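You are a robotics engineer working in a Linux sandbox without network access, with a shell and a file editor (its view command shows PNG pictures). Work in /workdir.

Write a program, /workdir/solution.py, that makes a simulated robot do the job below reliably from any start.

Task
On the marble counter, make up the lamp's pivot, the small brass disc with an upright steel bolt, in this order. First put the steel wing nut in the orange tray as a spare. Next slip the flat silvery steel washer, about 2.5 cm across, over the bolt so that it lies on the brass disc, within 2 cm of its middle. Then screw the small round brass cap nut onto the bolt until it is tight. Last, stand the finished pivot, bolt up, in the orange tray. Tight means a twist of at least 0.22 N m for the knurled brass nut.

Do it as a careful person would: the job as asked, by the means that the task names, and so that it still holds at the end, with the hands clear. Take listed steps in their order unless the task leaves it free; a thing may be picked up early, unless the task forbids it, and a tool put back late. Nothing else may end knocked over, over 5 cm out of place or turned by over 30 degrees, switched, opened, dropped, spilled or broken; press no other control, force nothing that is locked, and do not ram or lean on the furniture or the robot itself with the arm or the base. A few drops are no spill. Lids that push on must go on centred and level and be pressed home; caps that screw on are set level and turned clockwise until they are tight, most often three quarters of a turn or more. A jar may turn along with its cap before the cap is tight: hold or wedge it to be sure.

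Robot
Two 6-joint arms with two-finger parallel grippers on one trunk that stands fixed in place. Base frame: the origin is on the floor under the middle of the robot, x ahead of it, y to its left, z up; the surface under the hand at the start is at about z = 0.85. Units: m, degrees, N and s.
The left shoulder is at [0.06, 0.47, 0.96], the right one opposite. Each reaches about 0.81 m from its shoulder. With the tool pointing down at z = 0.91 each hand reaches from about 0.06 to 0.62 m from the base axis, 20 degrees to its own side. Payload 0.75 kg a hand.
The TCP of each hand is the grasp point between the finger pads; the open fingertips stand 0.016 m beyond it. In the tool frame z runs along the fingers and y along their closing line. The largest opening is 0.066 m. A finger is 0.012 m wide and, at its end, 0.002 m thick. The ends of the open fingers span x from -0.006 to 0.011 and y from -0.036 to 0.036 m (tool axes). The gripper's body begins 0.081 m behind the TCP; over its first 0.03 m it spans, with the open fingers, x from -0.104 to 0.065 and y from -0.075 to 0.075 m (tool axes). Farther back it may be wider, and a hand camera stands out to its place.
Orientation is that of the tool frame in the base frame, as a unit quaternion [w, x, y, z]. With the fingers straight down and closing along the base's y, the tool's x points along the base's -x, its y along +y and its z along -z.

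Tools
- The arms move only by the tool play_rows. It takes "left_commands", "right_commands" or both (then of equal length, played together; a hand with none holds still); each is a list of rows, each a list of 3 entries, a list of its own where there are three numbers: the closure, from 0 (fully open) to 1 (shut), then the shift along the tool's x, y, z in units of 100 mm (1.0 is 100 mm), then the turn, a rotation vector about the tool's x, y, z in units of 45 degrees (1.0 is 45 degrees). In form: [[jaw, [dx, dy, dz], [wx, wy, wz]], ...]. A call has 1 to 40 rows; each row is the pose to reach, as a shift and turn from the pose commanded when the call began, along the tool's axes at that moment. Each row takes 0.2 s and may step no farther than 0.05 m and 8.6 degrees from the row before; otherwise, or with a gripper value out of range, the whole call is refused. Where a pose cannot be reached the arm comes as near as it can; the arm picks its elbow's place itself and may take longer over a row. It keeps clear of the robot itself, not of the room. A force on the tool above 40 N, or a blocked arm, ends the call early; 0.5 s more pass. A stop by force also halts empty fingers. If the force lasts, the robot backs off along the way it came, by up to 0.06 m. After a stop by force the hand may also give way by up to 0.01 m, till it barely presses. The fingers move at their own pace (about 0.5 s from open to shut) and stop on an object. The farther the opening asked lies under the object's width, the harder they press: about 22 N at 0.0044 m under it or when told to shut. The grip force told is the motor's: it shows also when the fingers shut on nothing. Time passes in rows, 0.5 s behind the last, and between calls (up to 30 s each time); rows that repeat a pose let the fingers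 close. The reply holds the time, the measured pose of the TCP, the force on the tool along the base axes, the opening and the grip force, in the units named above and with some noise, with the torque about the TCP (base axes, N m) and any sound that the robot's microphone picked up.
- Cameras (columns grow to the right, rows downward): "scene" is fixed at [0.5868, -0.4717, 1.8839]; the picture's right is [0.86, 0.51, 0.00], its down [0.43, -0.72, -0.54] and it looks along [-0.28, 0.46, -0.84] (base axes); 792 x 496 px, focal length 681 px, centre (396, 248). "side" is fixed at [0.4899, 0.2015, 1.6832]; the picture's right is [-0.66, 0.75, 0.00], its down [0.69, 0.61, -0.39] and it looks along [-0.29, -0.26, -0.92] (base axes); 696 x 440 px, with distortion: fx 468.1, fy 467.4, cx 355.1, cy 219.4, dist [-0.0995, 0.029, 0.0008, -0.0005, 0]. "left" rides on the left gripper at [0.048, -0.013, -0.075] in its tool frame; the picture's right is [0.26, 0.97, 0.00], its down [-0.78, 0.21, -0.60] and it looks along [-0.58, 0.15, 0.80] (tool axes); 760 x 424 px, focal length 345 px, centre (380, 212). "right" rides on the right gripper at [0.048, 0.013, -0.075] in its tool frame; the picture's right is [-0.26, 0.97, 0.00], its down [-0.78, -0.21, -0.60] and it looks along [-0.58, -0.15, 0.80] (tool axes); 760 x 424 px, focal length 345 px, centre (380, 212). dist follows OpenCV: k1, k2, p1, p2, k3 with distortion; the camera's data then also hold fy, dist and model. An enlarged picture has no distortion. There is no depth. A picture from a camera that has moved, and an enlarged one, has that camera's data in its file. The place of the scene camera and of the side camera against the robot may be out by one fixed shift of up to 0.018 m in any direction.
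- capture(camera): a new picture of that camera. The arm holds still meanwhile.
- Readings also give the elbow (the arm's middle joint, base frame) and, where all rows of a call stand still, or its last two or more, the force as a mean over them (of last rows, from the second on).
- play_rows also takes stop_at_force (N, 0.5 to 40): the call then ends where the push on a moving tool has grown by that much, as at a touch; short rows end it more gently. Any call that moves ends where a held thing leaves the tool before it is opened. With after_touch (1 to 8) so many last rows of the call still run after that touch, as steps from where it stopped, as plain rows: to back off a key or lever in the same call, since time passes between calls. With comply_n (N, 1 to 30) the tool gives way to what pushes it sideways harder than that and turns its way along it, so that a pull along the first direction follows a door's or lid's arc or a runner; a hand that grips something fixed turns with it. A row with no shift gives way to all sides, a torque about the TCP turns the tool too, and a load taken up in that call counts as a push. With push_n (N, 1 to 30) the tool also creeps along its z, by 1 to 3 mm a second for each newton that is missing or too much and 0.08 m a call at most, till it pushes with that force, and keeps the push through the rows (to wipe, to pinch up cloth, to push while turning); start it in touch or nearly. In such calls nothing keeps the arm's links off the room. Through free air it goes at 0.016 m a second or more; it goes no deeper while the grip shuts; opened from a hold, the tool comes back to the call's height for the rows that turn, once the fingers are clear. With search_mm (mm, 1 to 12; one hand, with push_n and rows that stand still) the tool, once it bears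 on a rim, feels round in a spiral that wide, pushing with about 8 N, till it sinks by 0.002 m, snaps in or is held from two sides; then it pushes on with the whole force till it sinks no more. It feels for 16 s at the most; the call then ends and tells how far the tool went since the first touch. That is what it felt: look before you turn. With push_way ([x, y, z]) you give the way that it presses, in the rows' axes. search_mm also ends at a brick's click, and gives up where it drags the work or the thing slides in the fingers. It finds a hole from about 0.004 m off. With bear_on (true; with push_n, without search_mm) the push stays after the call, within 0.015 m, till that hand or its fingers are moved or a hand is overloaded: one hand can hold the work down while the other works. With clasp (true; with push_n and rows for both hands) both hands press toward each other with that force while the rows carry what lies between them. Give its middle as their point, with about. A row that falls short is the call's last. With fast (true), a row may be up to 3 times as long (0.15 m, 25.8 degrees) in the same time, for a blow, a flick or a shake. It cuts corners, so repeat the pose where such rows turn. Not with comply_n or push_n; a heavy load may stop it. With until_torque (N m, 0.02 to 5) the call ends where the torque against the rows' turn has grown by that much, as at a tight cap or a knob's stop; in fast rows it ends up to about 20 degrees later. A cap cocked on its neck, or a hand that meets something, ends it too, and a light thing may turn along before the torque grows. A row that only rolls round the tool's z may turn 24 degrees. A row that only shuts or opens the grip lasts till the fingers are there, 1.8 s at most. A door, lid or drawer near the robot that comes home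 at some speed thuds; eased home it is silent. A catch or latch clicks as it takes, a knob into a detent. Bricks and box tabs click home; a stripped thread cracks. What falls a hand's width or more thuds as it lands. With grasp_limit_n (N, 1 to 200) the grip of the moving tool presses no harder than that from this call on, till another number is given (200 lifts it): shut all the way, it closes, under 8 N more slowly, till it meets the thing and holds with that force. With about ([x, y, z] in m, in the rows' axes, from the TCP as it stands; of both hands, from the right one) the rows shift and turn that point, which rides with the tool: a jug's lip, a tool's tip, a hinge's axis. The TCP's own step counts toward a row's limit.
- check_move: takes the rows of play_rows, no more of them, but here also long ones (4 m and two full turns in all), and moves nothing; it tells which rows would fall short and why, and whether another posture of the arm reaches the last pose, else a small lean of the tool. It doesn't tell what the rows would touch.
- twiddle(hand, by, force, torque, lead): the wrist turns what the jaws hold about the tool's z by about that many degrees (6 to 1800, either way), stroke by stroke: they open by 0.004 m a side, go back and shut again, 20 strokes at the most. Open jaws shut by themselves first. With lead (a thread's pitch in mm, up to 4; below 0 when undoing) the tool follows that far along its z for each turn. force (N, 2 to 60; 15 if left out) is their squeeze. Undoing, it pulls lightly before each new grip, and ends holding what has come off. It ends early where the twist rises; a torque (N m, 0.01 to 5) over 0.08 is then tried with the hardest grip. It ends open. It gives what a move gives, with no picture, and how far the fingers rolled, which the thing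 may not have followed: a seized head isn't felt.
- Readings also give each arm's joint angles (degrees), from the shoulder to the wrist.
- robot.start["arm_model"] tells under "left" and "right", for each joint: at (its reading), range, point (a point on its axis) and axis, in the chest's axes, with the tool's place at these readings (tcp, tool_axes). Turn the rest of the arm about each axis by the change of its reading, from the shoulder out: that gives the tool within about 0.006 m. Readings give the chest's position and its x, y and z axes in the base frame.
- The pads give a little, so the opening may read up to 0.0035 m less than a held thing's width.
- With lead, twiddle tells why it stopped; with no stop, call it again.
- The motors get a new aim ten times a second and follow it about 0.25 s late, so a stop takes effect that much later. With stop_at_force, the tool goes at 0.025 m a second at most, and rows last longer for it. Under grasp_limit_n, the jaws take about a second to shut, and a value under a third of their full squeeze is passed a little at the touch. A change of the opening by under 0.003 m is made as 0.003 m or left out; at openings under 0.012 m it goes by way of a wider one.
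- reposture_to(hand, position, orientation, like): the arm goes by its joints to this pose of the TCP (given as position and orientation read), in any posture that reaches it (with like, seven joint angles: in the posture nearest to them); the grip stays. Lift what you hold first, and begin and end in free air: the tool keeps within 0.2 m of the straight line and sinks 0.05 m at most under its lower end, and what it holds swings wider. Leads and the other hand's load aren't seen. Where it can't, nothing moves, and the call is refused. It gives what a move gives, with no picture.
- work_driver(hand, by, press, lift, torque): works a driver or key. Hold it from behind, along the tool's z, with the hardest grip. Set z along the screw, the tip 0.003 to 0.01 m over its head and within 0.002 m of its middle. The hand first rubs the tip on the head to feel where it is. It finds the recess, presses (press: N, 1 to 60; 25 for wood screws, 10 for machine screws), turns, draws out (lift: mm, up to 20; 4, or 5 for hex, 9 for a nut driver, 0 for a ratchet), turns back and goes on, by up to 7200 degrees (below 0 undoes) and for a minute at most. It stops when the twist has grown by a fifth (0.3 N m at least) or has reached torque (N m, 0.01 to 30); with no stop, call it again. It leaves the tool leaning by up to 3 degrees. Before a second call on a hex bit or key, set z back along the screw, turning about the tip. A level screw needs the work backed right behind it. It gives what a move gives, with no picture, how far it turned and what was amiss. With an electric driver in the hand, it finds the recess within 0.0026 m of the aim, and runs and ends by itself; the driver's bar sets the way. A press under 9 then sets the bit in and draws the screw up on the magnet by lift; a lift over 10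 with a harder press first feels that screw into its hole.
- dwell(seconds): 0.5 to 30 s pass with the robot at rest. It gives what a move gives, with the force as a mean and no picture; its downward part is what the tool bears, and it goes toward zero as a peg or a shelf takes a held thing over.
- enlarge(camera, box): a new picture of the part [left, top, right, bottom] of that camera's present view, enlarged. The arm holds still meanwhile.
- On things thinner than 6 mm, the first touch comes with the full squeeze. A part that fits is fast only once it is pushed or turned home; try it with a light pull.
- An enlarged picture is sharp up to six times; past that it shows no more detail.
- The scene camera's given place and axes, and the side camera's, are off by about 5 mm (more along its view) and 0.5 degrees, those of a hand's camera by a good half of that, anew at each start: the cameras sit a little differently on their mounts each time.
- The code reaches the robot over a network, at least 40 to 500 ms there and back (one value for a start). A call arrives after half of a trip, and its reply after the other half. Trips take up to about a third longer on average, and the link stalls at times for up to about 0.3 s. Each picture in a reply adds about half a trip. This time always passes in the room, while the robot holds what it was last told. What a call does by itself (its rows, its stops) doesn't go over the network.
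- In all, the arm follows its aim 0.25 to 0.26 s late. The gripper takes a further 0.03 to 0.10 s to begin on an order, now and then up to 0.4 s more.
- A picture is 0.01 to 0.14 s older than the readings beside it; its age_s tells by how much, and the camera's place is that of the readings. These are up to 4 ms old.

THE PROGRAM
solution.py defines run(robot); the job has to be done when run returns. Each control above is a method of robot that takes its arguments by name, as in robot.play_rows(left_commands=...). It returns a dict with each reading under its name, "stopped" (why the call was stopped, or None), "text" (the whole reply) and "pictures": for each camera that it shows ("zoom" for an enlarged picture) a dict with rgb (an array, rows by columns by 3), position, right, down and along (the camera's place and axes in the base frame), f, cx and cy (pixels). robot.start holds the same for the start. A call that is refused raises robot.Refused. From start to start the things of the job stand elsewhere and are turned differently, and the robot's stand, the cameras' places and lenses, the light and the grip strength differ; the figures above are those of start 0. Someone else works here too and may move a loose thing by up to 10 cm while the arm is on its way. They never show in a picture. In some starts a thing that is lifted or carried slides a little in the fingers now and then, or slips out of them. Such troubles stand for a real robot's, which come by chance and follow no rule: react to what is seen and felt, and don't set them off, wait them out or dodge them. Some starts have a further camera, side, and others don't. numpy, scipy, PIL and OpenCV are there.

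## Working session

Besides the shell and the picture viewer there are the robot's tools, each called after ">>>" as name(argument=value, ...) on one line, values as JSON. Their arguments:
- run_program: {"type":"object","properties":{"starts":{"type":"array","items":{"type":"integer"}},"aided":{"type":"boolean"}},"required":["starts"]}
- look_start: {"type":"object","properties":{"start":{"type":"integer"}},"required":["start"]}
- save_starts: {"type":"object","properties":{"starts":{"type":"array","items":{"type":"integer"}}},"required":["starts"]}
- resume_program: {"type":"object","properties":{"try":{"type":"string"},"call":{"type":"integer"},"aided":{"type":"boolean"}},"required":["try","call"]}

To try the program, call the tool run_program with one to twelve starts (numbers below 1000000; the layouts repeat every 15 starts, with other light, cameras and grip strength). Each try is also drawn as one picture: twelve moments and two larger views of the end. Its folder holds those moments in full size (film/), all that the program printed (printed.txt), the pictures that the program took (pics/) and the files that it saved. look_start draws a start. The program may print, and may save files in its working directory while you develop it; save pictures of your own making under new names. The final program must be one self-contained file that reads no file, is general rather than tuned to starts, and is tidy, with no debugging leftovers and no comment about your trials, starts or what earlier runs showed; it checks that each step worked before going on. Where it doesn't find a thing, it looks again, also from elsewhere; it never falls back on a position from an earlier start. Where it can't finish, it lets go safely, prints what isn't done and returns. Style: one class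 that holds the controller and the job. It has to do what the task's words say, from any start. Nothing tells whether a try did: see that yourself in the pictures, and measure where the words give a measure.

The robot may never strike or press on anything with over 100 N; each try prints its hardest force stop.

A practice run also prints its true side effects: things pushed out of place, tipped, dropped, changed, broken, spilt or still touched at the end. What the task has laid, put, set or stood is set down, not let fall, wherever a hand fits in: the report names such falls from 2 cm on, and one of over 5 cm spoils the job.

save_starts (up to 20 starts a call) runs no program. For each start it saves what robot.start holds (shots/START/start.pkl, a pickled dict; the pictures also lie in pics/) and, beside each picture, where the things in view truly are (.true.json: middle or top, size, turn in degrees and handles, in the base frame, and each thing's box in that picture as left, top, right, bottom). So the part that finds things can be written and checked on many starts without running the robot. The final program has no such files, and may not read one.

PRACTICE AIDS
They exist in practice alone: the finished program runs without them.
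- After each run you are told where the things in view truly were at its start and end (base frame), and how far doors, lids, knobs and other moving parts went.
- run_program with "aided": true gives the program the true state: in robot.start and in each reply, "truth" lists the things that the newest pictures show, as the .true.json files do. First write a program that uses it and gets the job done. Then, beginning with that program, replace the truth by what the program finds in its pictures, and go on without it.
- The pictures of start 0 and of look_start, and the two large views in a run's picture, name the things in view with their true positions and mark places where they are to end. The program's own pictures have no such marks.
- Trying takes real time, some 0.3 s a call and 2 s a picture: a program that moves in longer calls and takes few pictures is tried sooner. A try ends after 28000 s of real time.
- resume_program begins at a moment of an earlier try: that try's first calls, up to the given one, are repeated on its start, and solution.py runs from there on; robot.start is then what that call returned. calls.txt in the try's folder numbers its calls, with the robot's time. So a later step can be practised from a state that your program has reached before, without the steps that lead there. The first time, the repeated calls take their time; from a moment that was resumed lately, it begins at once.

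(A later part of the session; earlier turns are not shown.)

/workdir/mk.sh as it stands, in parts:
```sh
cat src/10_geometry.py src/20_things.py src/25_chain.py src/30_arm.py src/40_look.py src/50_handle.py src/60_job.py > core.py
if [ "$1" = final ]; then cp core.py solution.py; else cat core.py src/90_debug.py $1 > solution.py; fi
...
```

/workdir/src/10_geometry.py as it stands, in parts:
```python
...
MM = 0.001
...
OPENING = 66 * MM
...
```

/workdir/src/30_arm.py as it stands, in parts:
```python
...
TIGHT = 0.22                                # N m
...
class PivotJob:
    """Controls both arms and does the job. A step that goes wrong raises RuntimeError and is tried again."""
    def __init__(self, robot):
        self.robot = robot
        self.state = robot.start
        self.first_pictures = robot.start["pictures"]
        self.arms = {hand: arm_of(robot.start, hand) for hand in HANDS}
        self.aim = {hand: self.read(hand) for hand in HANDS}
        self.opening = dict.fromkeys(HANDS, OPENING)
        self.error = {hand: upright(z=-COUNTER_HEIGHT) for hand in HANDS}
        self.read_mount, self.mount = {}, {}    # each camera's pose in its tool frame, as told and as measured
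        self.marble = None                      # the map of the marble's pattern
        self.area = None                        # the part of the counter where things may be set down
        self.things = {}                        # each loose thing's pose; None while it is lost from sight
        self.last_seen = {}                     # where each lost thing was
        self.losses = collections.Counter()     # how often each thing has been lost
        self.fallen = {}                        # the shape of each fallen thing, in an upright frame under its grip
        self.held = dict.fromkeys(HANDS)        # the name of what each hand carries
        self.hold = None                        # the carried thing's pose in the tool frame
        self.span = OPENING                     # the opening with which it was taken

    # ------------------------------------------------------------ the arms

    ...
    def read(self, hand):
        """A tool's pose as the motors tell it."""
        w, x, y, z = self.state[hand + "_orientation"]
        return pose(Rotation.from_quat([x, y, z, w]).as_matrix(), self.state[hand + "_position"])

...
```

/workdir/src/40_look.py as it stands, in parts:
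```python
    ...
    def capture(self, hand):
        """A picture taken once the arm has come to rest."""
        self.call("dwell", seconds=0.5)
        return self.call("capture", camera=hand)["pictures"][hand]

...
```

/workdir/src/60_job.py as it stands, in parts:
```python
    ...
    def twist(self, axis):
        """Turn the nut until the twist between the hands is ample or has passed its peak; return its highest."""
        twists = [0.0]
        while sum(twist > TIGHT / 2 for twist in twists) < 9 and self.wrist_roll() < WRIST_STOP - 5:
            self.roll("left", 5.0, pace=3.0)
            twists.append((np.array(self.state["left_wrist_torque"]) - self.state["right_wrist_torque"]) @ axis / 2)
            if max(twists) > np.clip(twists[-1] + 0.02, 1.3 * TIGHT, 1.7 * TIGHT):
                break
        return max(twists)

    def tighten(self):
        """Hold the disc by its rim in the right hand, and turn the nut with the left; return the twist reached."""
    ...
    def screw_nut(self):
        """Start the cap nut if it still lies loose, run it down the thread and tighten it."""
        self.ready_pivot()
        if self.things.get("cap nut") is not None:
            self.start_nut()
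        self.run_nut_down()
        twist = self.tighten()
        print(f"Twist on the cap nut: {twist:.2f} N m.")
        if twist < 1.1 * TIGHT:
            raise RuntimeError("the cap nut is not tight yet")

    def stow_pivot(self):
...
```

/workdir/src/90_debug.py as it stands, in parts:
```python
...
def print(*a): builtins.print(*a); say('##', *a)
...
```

View /tmp/s1019.png

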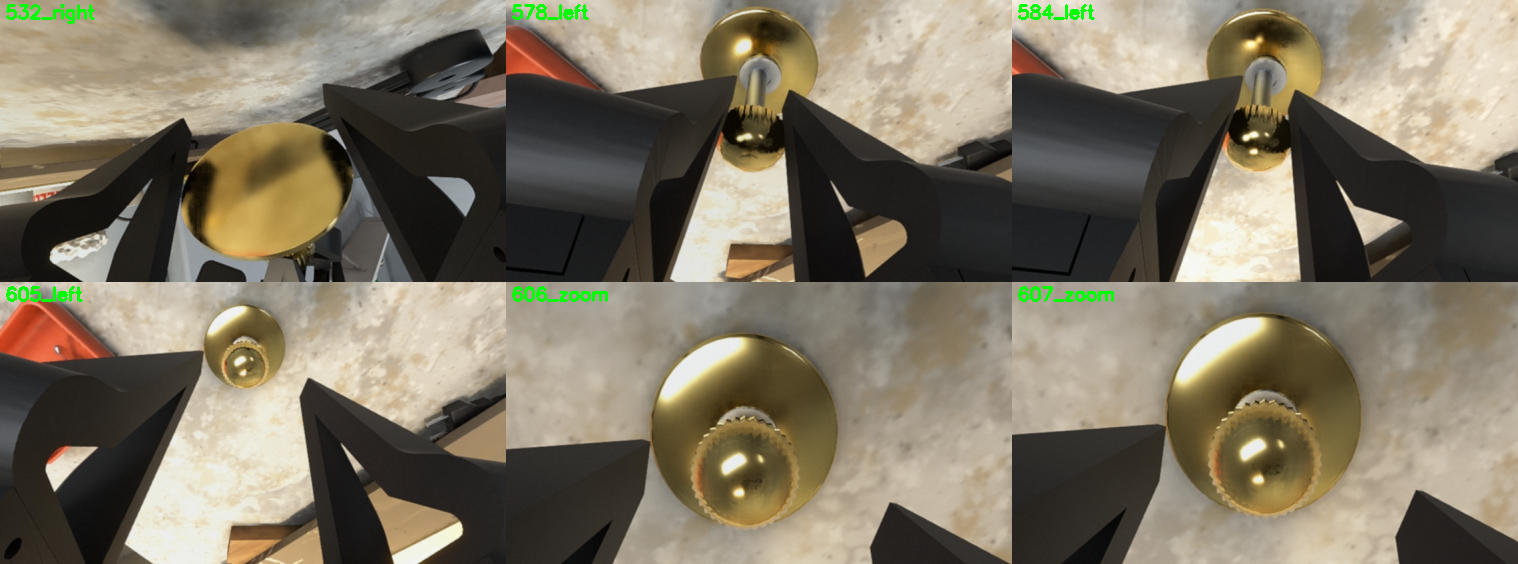

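View /tmp/s1007.png

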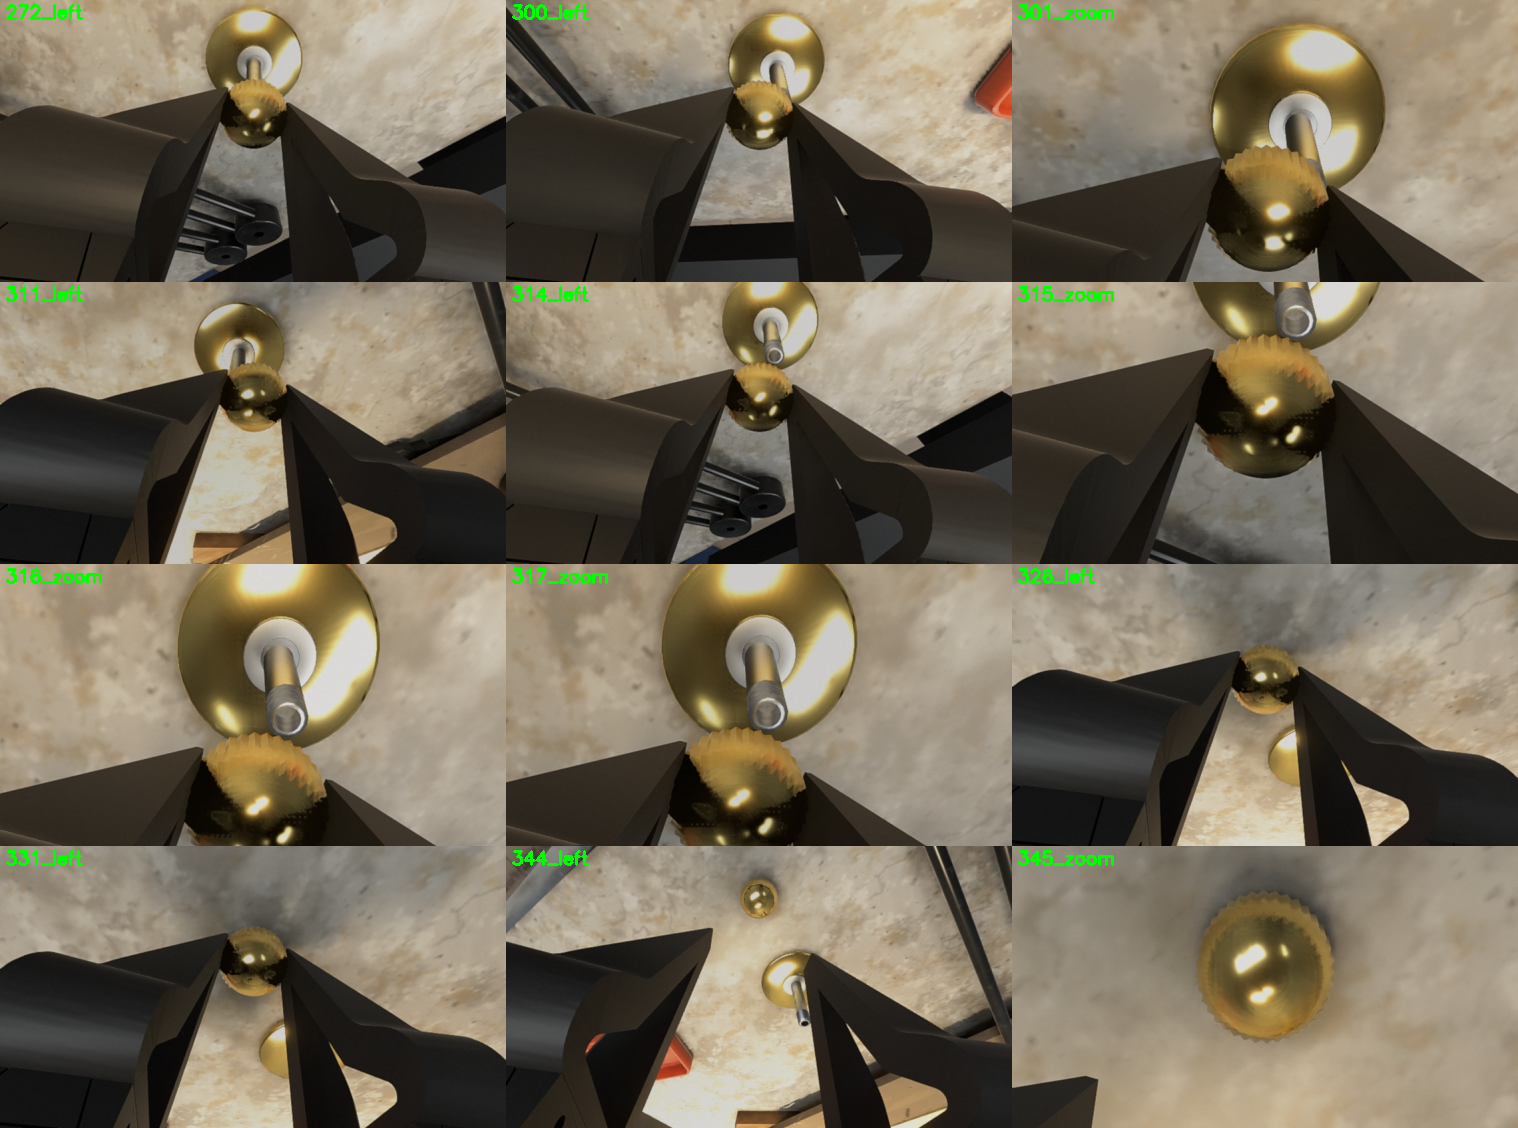

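View /tmp/s1013.png

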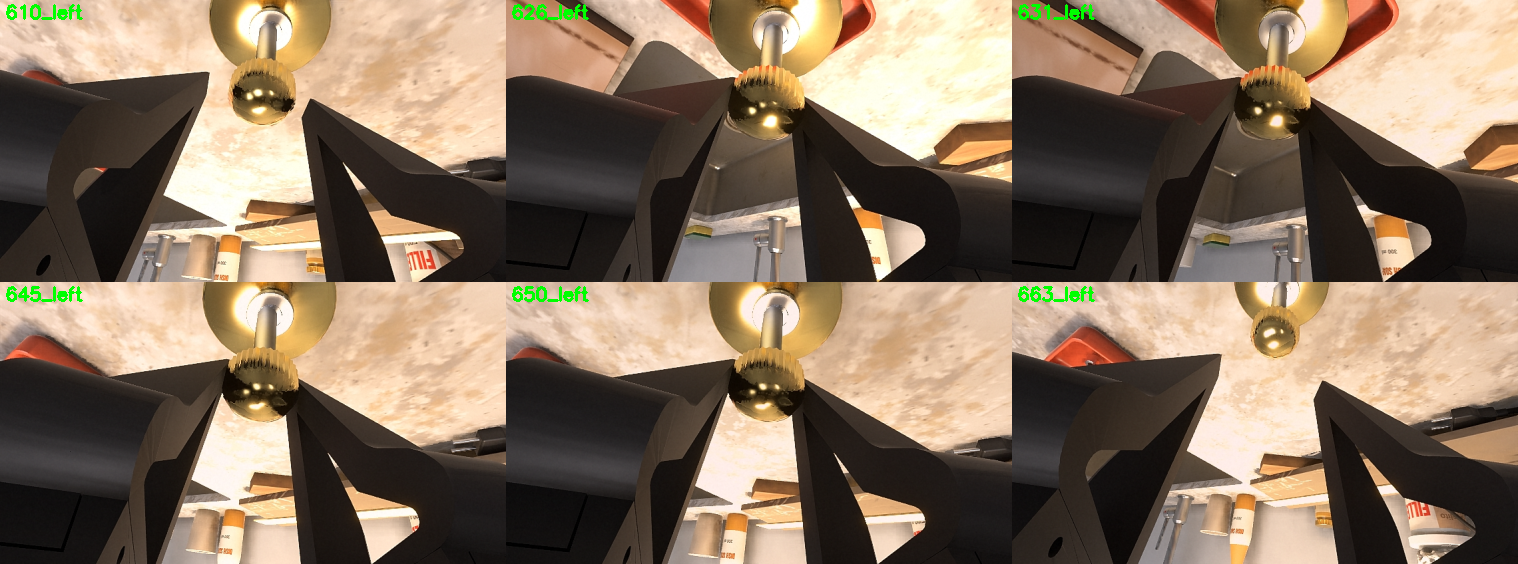

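```bash
cd /workdir && python3 - <<'E'
import os,re
for s,marks in ((1013,(626,631,645)),(1019,(532,578))):
    d='runs/028_start%d/'%s
    pics=sorted(f for f in os.listdir(d+'pics') if f.endswith('png') and not f.startswith('000'))
    calls=[l.split() for l in open(d+'calls.txt')]
    pc=[c for c in calls if c[-1] in('capture','enlarge')]
    print(len(pics),len(pc))
    idx=[int(c[0]) for p,c in zip(pics,pc) if int(p[:3]) in marks]
    print(s,idx)
    print(' | '.join('%s %.1f %s'%(c[0],float(c[1])-float(calls[int(c[0])-2][1]),c[-1][:4]) for c in calls[idx[0]-1:idx[-1]]))
E
cat > solution.py <<'E'
def run(robot):
    print(robot.start["text"])
    for t in robot.start.get("truth", []):
        print({k: v for k, v in t.items() if k in ("name", "centre", "tilt")})
    r = robot.capture(camera="scene")
    for t in r.get("truth", []):
        print({k: v for k, v in t.items() if k in ("name", "centre", "tilt")})
E
```

```text
144 144
1013 [573, 578, 591]
573 0.3 capt | 574 1.7 play | 575 1.3 play | 576 1.4 play | 577 1.3 dwel | 578 0.3 capt | 579 1.7 play | 580 1.3 play | 581 1.4 play | 582 1.3 play | 583 1.6 play | 584 1.6 play | 585 1.9 play | 586 1.9 play | 587 2.0 play | 588 2.0 play | 589 1.5 play | 590 1.2 dwel | 591 0.3 capt
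132 132
1019 [481, 525]
481 0.5 capt | 482 2.0 play | 483 1.5 play | 484 1.6 play | 485 1.5 play | 486 1.5 play | 487 1.6 play | 488 1.5 play | 489 1.5 play | 490 1.6 play | 491 1.1 play | 492 2.0 play | 493 1.5 play | 494 1.3 play | 495 1.3 play | 496 1.4 play | 497 1.4 play | 498 1.3 play | 499 1.5 play | 500 1.3 play | 501 1.5 play | 502 1.4 play | 503 1.5 play | 504 1.3 play | 505 1.4 play | 506 1.3 play | 507 1.1 play | 508 3.0 play | 509 1.5 play | 510 1.7 play | 511 1.6 play | 512 1.7 play | 513 1.6 play | 514 3.3 play | 515 1.8 play | 516 1.5 play | 517 2.4 play | 518 2.3 play | 519 2.4 play | 520 1.7 play | 521 2.2 play | 522 1.9 play | 523 1.6 play | 524 1.4 dwel | 525 0.4 capt
```

>>> resume_program(try="028_start1013", call=582, aided=true)

```text
start 1013: the program ran to its end; ended at 821 s after 1 calls; force stops 0; side effects: pivot/cap is still touched; picture: runs/029_start1013/film.png
truly, at the start (base frame, m): wing nut middle [0.28, -0.047, 0.86], turned -72.0 degrees; orange sponge dish middle [0.38, -0.07, 0.861], turned 0.0 degrees; washer middle [0.345, 0.008, 0.851], turned -21.0 degrees; brass pivot disc middle [0.372, 0.136, 0.88], turned 90.0 degrees; orange sponge dish top [0.38, -0.07, 0.853], turned 0.0 degrees; knurled brass nut middle [0.33, 0.2, 0.859], turned -90.0 degrees; lamp arm middle [0.483, 0.338, 0.882], turned -172.0 degrees; lamp arm middle [0.473, 0.418, 0.882], turned -166.0 degrees; plywood offcut middle [0.303, -0.302, 0.856], turned -90.0 degrees; two-pin lamp plug middle [0.599, 0.257, 0.857], turned -90.0 degrees; crumpled clear wrapper middle [0.6, 0.083, 0.854]; brass hub cover middle [0.652, 0.362, 0.913], turned -172.0 degrees; long brown board middle [0.681, 0.25, 0.877], turned -75.0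 degrees; white carrier bag middle [0.435, 0.599, 0.877]; pale wood strip middle [0.74, 0.185, 0.884], turned -77.0 degrees; wood block middle [0.666, 0.013, 0.861], turned -90.0 degrees
truly, at the end (base frame, m): wing nut middle [0.347, -0.067, 0.864], turned -89.0 degrees; orange sponge dish middle [0.38, -0.069, 0.861], turned 0.0 degrees; washer middle [0.4, -0.072, 0.884], turned -18.0 degrees; brass pivot disc middle [0.399, -0.072, 0.907], turned 64.0 degrees; orange sponge dish top [0.38, -0.069, 0.853], turned 0.0 degrees; knurled brass nut middle [0.398, -0.071, 0.936], turned 51.0 degrees; plywood offcut middle [0.303, -0.302, 0.856], turned -90.0 degrees; crumpled clear wrapper middle [0.6, 0.083, 0.854]; wood block middle [0.666, 0.013, 0.861], turned -90.0 degrees; two-pin lamp plug middle [0.599, 0.257, 0.857], turned -90.0 degrees; long brown board middle [0.681, 0.25, 0.877], turned -75.0 degrees; lamp arm middle [0.483, 0.338, 0.882], turned -172.0 degrees; pale wood strip middle [0.74, 0.185, 0.884], turned -77.0 degrees
truly, parts that move: left cupboard door turns from 0 (shut) to 100 (open) degrees: 2.2 at the start, 2.2 to 2.2 on the way, 2.2 at the end
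tion: [0.4006, -0.0733, 0.9391]
left_orientation: [0.158, 0.5, 0.845, -0.103]
left_wrist_force: [18.1, -29.6, 2.1]
left_wrist_torque: [0.25, 0.16, -0.04]
left_width: 0.0267
left_grip_force: 22.0
left_joint angles: [57.2, 50.1, 0.0, 36.5, 2.5, 71.9, -4.3]
left_elbow: [0.205, 0.245, 1.107]
right_position: [0.2522, -0.3755, 1.0256]
right_orientation: [0.01, -0.001, 1.0, 0.012]
right_wrist_force: [1.9, 1.4, -0.4]
right_wrist_torque: [-0.01, 0.0, -0.04]
right_width: 0.066
right_grip_force: 0.1
right_joint angles: [25.5, -28.4, 0.0, 123.5, 0.9, 83.3, 25.2]
right_elbow: [-0.021, -0.509, 1.252]
left joints allow a turn about the tool's z of: [170.0, -180.0]
chest position: [0.0001, 0.0, 0.9599]
chest axes: [[1.0, 0.0, 0.0], [0.0, 1.0, 0.0], [0.0, 0.0, 1.0]]
{'name': 'wing nut', 'centre': [0.347, -0.067, 0.864], 'tilt': 0}
{'name': 'orange sponge dish', 'centre': [0.38, -0.069, 0.861], 'tilt': 0}
{'name': 'washer', 'centre': [0.4, -0.072, 0.884], 'tilt': 1}
{'name': 'brass pivot disc', 'centre': [0.399, -0.072, 0.907], 'tilt': 1}
{'name': 'orange sponge dish'}
{'name': 'knurled brass nut', 'centre': [0.398, -0.071, 0.936], 'tilt': 1}
{'name': 'plywood offcut', 'centre': [0.303, -0.302, 0.856], 'tilt': 0}
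{'name': 'crumpled clear wrapper', 'centre': [0.6, 0.083, 0.854]}
{'name': 'wood block', 'centre': [0.666, 0.013, 0.861], 'tilt': 0}
{'name': 'two-pin lamp plug', 'centre': [0.599, 0.257, 0.857], 'tilt': 0}
{'name': 'long brown board', 'centre': [0.681, 0.25, 0.877], 'tilt': 0}
{'name': 'lamp arm', 'centre': [0.483, 0.338, 0.882], 'tilt': 5}
{'name': 'pale wood strip', 'centre': [0.74, 0.185, 0.884], 'tilt': 0}
{'name': 'wing nut', 'centre': [0.347, -0.067, 0.864], 'tilt': 0}
{'name': 'orange sponge dish', 'centre': [0.38, -0.069, 0.861], 'tilt': 0}
{'name': 'washer', 'centre': [0.4, -0.072, 0.884], 'tilt': 1}
{'name': 'brass pivot disc', 'centre': [0.399, -0.072, 0.907], 'tilt': 1}
{'name': 'orange sponge dish'}
{'name': 'knurled brass nut', 'centre': [0.398, -0.071, 0.936], 'tilt': 1}
{'name': 'plywood offcut', 'centre': [0.303, -0.302, 0.856], 'tilt': 0}
{'name': 'crumpled clear wrapper', 'centre': [0.6, 0.083, 0.854]}
{'name': 'wood block', 'centre': [0.666, 0.013, 0.861], 'tilt': 0}
{'name': 'two-pin lamp plug', 'centre': [0.599, 0.257, 0.857], 'tilt': 0}
{'name': 'long brown board', 'centre': [0.681, 0.25, 0.877], 'tilt': 0}
{'name': 'lamp arm', 'centre': [0.483, 0.338, 0.882], 'tilt': 5}
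{'name': 'pale wood strip', 'centre': [0.74, 0.185, 0.884], 'tilt': 0}
```

```bash
cd /workdir && cat > solution.py <<'E'
import numpy as np
from scipy.spatial.transform import Rotation
def run(robot):
    def tell(tag, s):
        w,x,y,z = s["left_orientation"]; a = Rotation.from_quat([x,y,z,w]).as_matrix()[:,2]
        print(tag, "L %.3f R %.3f" % (-np.dot(s["left_wrist_torque"], a), np.dot(s["right_wrist_torque"], a)), "F", s["left_wrist_force"], "g", s["left_grip_force"], s["right_grip_force"], "w", s["left_width"], "j", s["left_joint angles"][6])
    tell("s", robot.start)
    for k in range(12):
        tell("t", robot.play_rows(left_commands=[[1,[0,0,0],[0,0,2.5/45]],[1,[0,0,0],[0,0,5/45]]]))
    tell("o", robot.play_rows(right_commands=[[0,[0,0,0],[0,0,0]]]*2))
    for k in range(4):
        tell("f", robot.play_rows(left_commands=[[1,[0,0,0],[0,0,2.5/45]],[1,[0,0,0],[0,0,5/45]]]))
E
```

```text
(no output)
```

>>> resume_program(try="028_start1019", call=493, aided=false)

```text
start 1019: the program ran to its end; ended at 814 s after 17 calls; force stops 0; side effects: pivot is still touched; pivot/cap is still touched; picture: runs/030_start1019/film.png
truly, at the start (base frame, m): wing nut middle [0.279, 0.029, 0.86], turned 155.0 degrees; orange sponge dish middle [0.378, -0.043, 0.861], turned 96.0 degrees; washer middle [0.384, 0.055, 0.851], turned -172.0 degrees; brass pivot disc middle [0.435, 0.116, 0.88], turned 62.0 degrees; orange sponge dish top [0.378, -0.043, 0.853], turned 96.0 degrees; lamp arm middle [0.483, 0.338, 0.882], turned -172.0 degrees; knurled brass nut middle [0.33, 0.2, 0.859], turned -90.0 degrees; lamp arm middle [0.473, 0.418, 0.882], turned -166.0 degrees; two-pin lamp plug middle [0.599, 0.256, 0.857], turned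 -90.0 degrees; plywood offcut middle [0.303, -0.302, 0.856], turned -90.0 degrees; brass hub cover middle [0.652, 0.362, 0.913], turned -172.0 degrees; long brown board middle [0.681, 0.25, 0.877], turned -75.0 degrees; crumpled clear wrapper middle [0.6, 0.083, 0.854]; white carrier bag middle [0.435, 0.599, 0.877]; black lamp lead middle [0.749, 0.295, 0.888]; pale wood strip middle [0.74, 0.185, 0.884], turned -77.0 degrees
truly, at the end (base frame, m): wing nut middle [0.374, -0.011, 0.864], turned 141.0 degrees; orange sponge dish middle [0.378, -0.043, 0.861], turned 96.0 degrees; washer middle [0.38, 0.155, 0.905], turned -173.0 degrees; brass pivot disc middle [0.385, 0.167, 0.924], turned 35.0 degrees; orange sponge dish top [0.378, -0.043, 0.853], turned 96.0 degrees; knurled brass nut middle [0.393, 0.182, 0.947], turned 57.0 degrees; lamp arm middle [0.483, 0.338, 0.882], turned -172.0 degrees; two-pin lamp plug middle [0.599, 0.256, 0.857], turned -90.0 degrees; crumpled clear wrapper middle [0.6, 0.083, 0.854]; lamp arm middle [0.473, 0.418, 0.882], turned -166.0 degrees; long brown board middle [0.681, 0.25, 0.877], turned -75.0 degrees; brass hub cover middle [0.652, 0.362, 0.913], turned -172.0 degrees; wood block middle [0.666, 0.013, 0.861], turned -90.0 degrees; pale wood strip middle [0.74, 0.185, 0.884], turned -77.0 degrees; black lamp lead middle [0.749, 0.295, 0.888]; white carrier bag middle [0.435, 0.599, 0.877]
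s L 0.241 R 0.129 F [0.2, -0.7, -1.7] g 20.1 20.0 w 0.0262 j -10.6
t L 0.240 R 0.183 F [10.5, -4.0, 1.9] g 19.7 20.0 w 0.0264 j -15.4
t L 0.344 R 0.207 F [0.4, -0.7, -1.5] g 20.1 19.5 w 0.0264 j -20.2
t L 0.339 R 0.196 F [4.1, -3.3, -0.6] g 20.3 19.7 w 0.0266 j -25.7
t L 0.265 R 0.128 F [3.8, -1.0, 1.3] g 19.8 19.4 w 0.0268 j -30.7
t L 0.245 R 0.184 F [0.4, -0.6, -1.5] g 19.6 19.7 w 0.0264 j -35.4
t L 0.178 R 0.035 F [-3.6, 1.7, -3.5] g 19.2 18.8 w 0.0258 j -40.7
t L 0.214 R 0.101 F [-1.5, 0.4, -0.1] g 19.4 19.1 w 0.026 j -45.9
t L 0.235 R 0.195 F [2.4, -0.6, -0.3] g 18.5 19.8 w 0.0256 j -50.7
t L 0.206 R 0.096 F [-2.0, 0.5, -3.3] g 17.4 19.0 w 0.0252 j -55.7
t L 0.108 R 0.001 F [-0.6, 0.4, -2.8] g 16.3 19.0 w 0.0244 j -61.2
t L 0.096 R -0.029 F [-3.4, 3.5, -1.1] g 18.7 19.1 w 0.0236 j -66.1
t L 0.216 R 0.093 F [-1.5, 3.3, 0.2] g 17.5 19.2 w 0.023 j -70.2
o L -0.038 R -0.022 F [0.4, 1.7, -0.8] g 18.1 0.0 w 0.023 j -71.4
f L 0.014 R 0.025 F [1.6, 0.0, -1.4] g 17.7 0.0 w 0.0228 j -76.3
f L 0.032 R -0.008 F [1.7, -0.4, -0.9] g 17.4 0.1 w 0.0228 j -81.2
f L -0.039 R 0.015 F [0.3, 0.1, -0.4] g 18.0 0.1 w 0.0228 j -86.5
f L -0.043 R -0.014 F [5.9, -0.9, 0.3] g 17.8 0.1 w 0.0228 j -91.5
```

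```bash
cd /workdir && cat ed.py mk.sh; python3 - <<'E'
def rep(f,a,b):
    s=open(f).read(); assert s.count(a)==1,(f,a); open(f,'w').write(s.replace(a,b))
rep('src/60_job.py','''        """Turn the nut until the twist between the hands is ample or has passed its peak; return its highest."""
        twists = [0.0]
''','''        """Turn the nut until the twist between the hands is ample or the grip yields; return the highest twist."""
        twists, width = [0.0], self.width("left")
''')
rep('src/60_job.py','''            if max(twists) > np.clip(twists[-1] + 0.02, 1.3 * TIGHT, 1.7 * TIGHT):
                break
''','''            ample = max(twists) > np.clip(twists[-1] + 0.02, 1.3 * TIGHT, 1.7 * TIGHT)
            if ample or self.width("left") < width - 1.2 * MM:
                break
''')
rep('src/60_job.py','''        """Start the cap nut if it still lies loose, run it down the thread and tighten it."""
''','''        """Start the cap nut if it still lies loose, run it down the thread and tighten it.

        The joints' friction blurs the twist that is read, so a narrow margin counts only after new grips."""
''')
rep('src/60_job.py','''        twist = self.tighten()
        print(f"Twist on the cap nut: {twist:.2f} N m.")
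        if twist < 1.1 * TIGHT:
            raise RuntimeError("the cap nut is not tight yet")
''','''        self.twists.append(self.tighten())
        print(f"Twist on the cap nut: {self.twists[-1]:.2f} N m.")
        if max(self.twists) < TIGHT * np.interp(len(self.twists), [1, 3], [1.3, 1.1]):
            raise RuntimeError("the cap nut is not surely tight yet")
''')
rep('src/30_arm.py','''        self.span = OPENING                     # the opening with which it was taken
''','''        self.span = OPENING                     # the opening with which it was taken
        self.twists = []                        # the twist reached at each tightening
''')
E
sh mk.sh; python3 -c "import solution"; grep -h "twist x" runs/02[5-7]*/out.txt | cut -c1-110 | head -40
```

```text
def sub(path, old, new):
    s=open(path).read(); assert s.count(old)==1, (path, s.count(old), old[:60]); open(path,'w').write(s.replace(old,new))
def between(path, a, b, new):
    s=open(path).read(); assert s.count(a)==1,(path,s.count(a),a); i=s.index(a); j=s.index(b,i+1) if b else len(s); open(path,'w').write(s[:i]+new+s[j:])
cat src/10_geometry.py src/20_things.py src/25_chain.py src/30_arm.py src/40_look.py src/50_handle.py src/60_job.py > core.py
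if [ "$1" = final ]; then cp core.py solution.py; else cat core.py src/90_debug.py $1 > solution.py; fi
python3 -m py_compile solution.py
437   twist x4 (-0.11 0.17 0.25 0.32 0.40)L tips(384.9 178.9 83.5) z(-17.7 -37.4) r24 lag(1 1 3) F(1 -2 -1) w2
511   twist x1 (0.14 0.38)L tips(381.7 184.3 85.5) z(-17.1 -37.2) r12 lag(1 -0 4) F(-6 -0 -4) w26.1
548   twist x4 (0.04 0.25 0.34 0.37 0.45)L tips(386.5 182.7 81.4) z(-16.9 -38.3) r24 lag(0 1 3) F(7 -4 -1) w26
552   twist x2 (0.11 0.32 0.38)L tips(384.4 183.2 85.9) z(-17.2 -37.4) r13 lag(-1 1 1) F(4 -2 1) w26.0
454   twist x4 (-0.12 0.25 0.33 0.36 0.39)L tips(383.6 180.0 85.2) z(-18.4 -37.2) r26 lag(1 -0 4) F(-7 2 -2) w
603   twist x3 (-0.13 0.24 0.31 0.42)L tips(380.6 181.6 80.5) z(-15.3 -38.3) r18 lag(0 1 3) F(6 -4 -0) w26.0
527   twist x6 (-0.03 0.24 0.18 0.12 0.33 0.34 0.44)L tips(385.1 183.4 79.4) z(-17.6 -37.7) r34 lag(1 1 3) F(-
489   twist x5 (-0.01 0.14 0.26 0.33 0.37 0.29)L tips(383.2 181.9 82.0) z(-16.9 -37.7) r31 lag(0 1 3) F(3 -2 -
512   twist x4 (-0.01 0.21 0.28 0.32 0.38)L tips(385.2 179.8 79.6) z(-15.9 -38.1) r21 lag(1 1 2) F(-3 -1 -4) w
493   twist x2 (0.10 0.31 0.40)L tips(384.3 183.9 78.3) z(-18.1 -37.2) r15 lag(1 0 4) F(-9 1 -5) w26.1
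414   twist x3 (0.08 0.30 0.36 0.39)L tips(383.2 183.1 83.6) z(-16.8 -37.4) r18 lag(-0 2 2) F(1 -1 -1) w26.3
526   twist x3 (0.04 0.27 0.31 0.40)L tips(385.1 183.0 81.2) z(-16.7 -37.8) r20 lag(1 -1 4) F(-1 -0 -3) w26.2
```

```bash
cd /workdir && cat > exp_retry.py <<'E'

_tighten = PivotJob.tighten
def _low_first(j):
    t = _tighten(j)
    return t if j.twists else min(t, 0.27)
PivotJob.tighten = _low_first
E
sh mk.sh exp_retry.py
```

```text
(no output)
```

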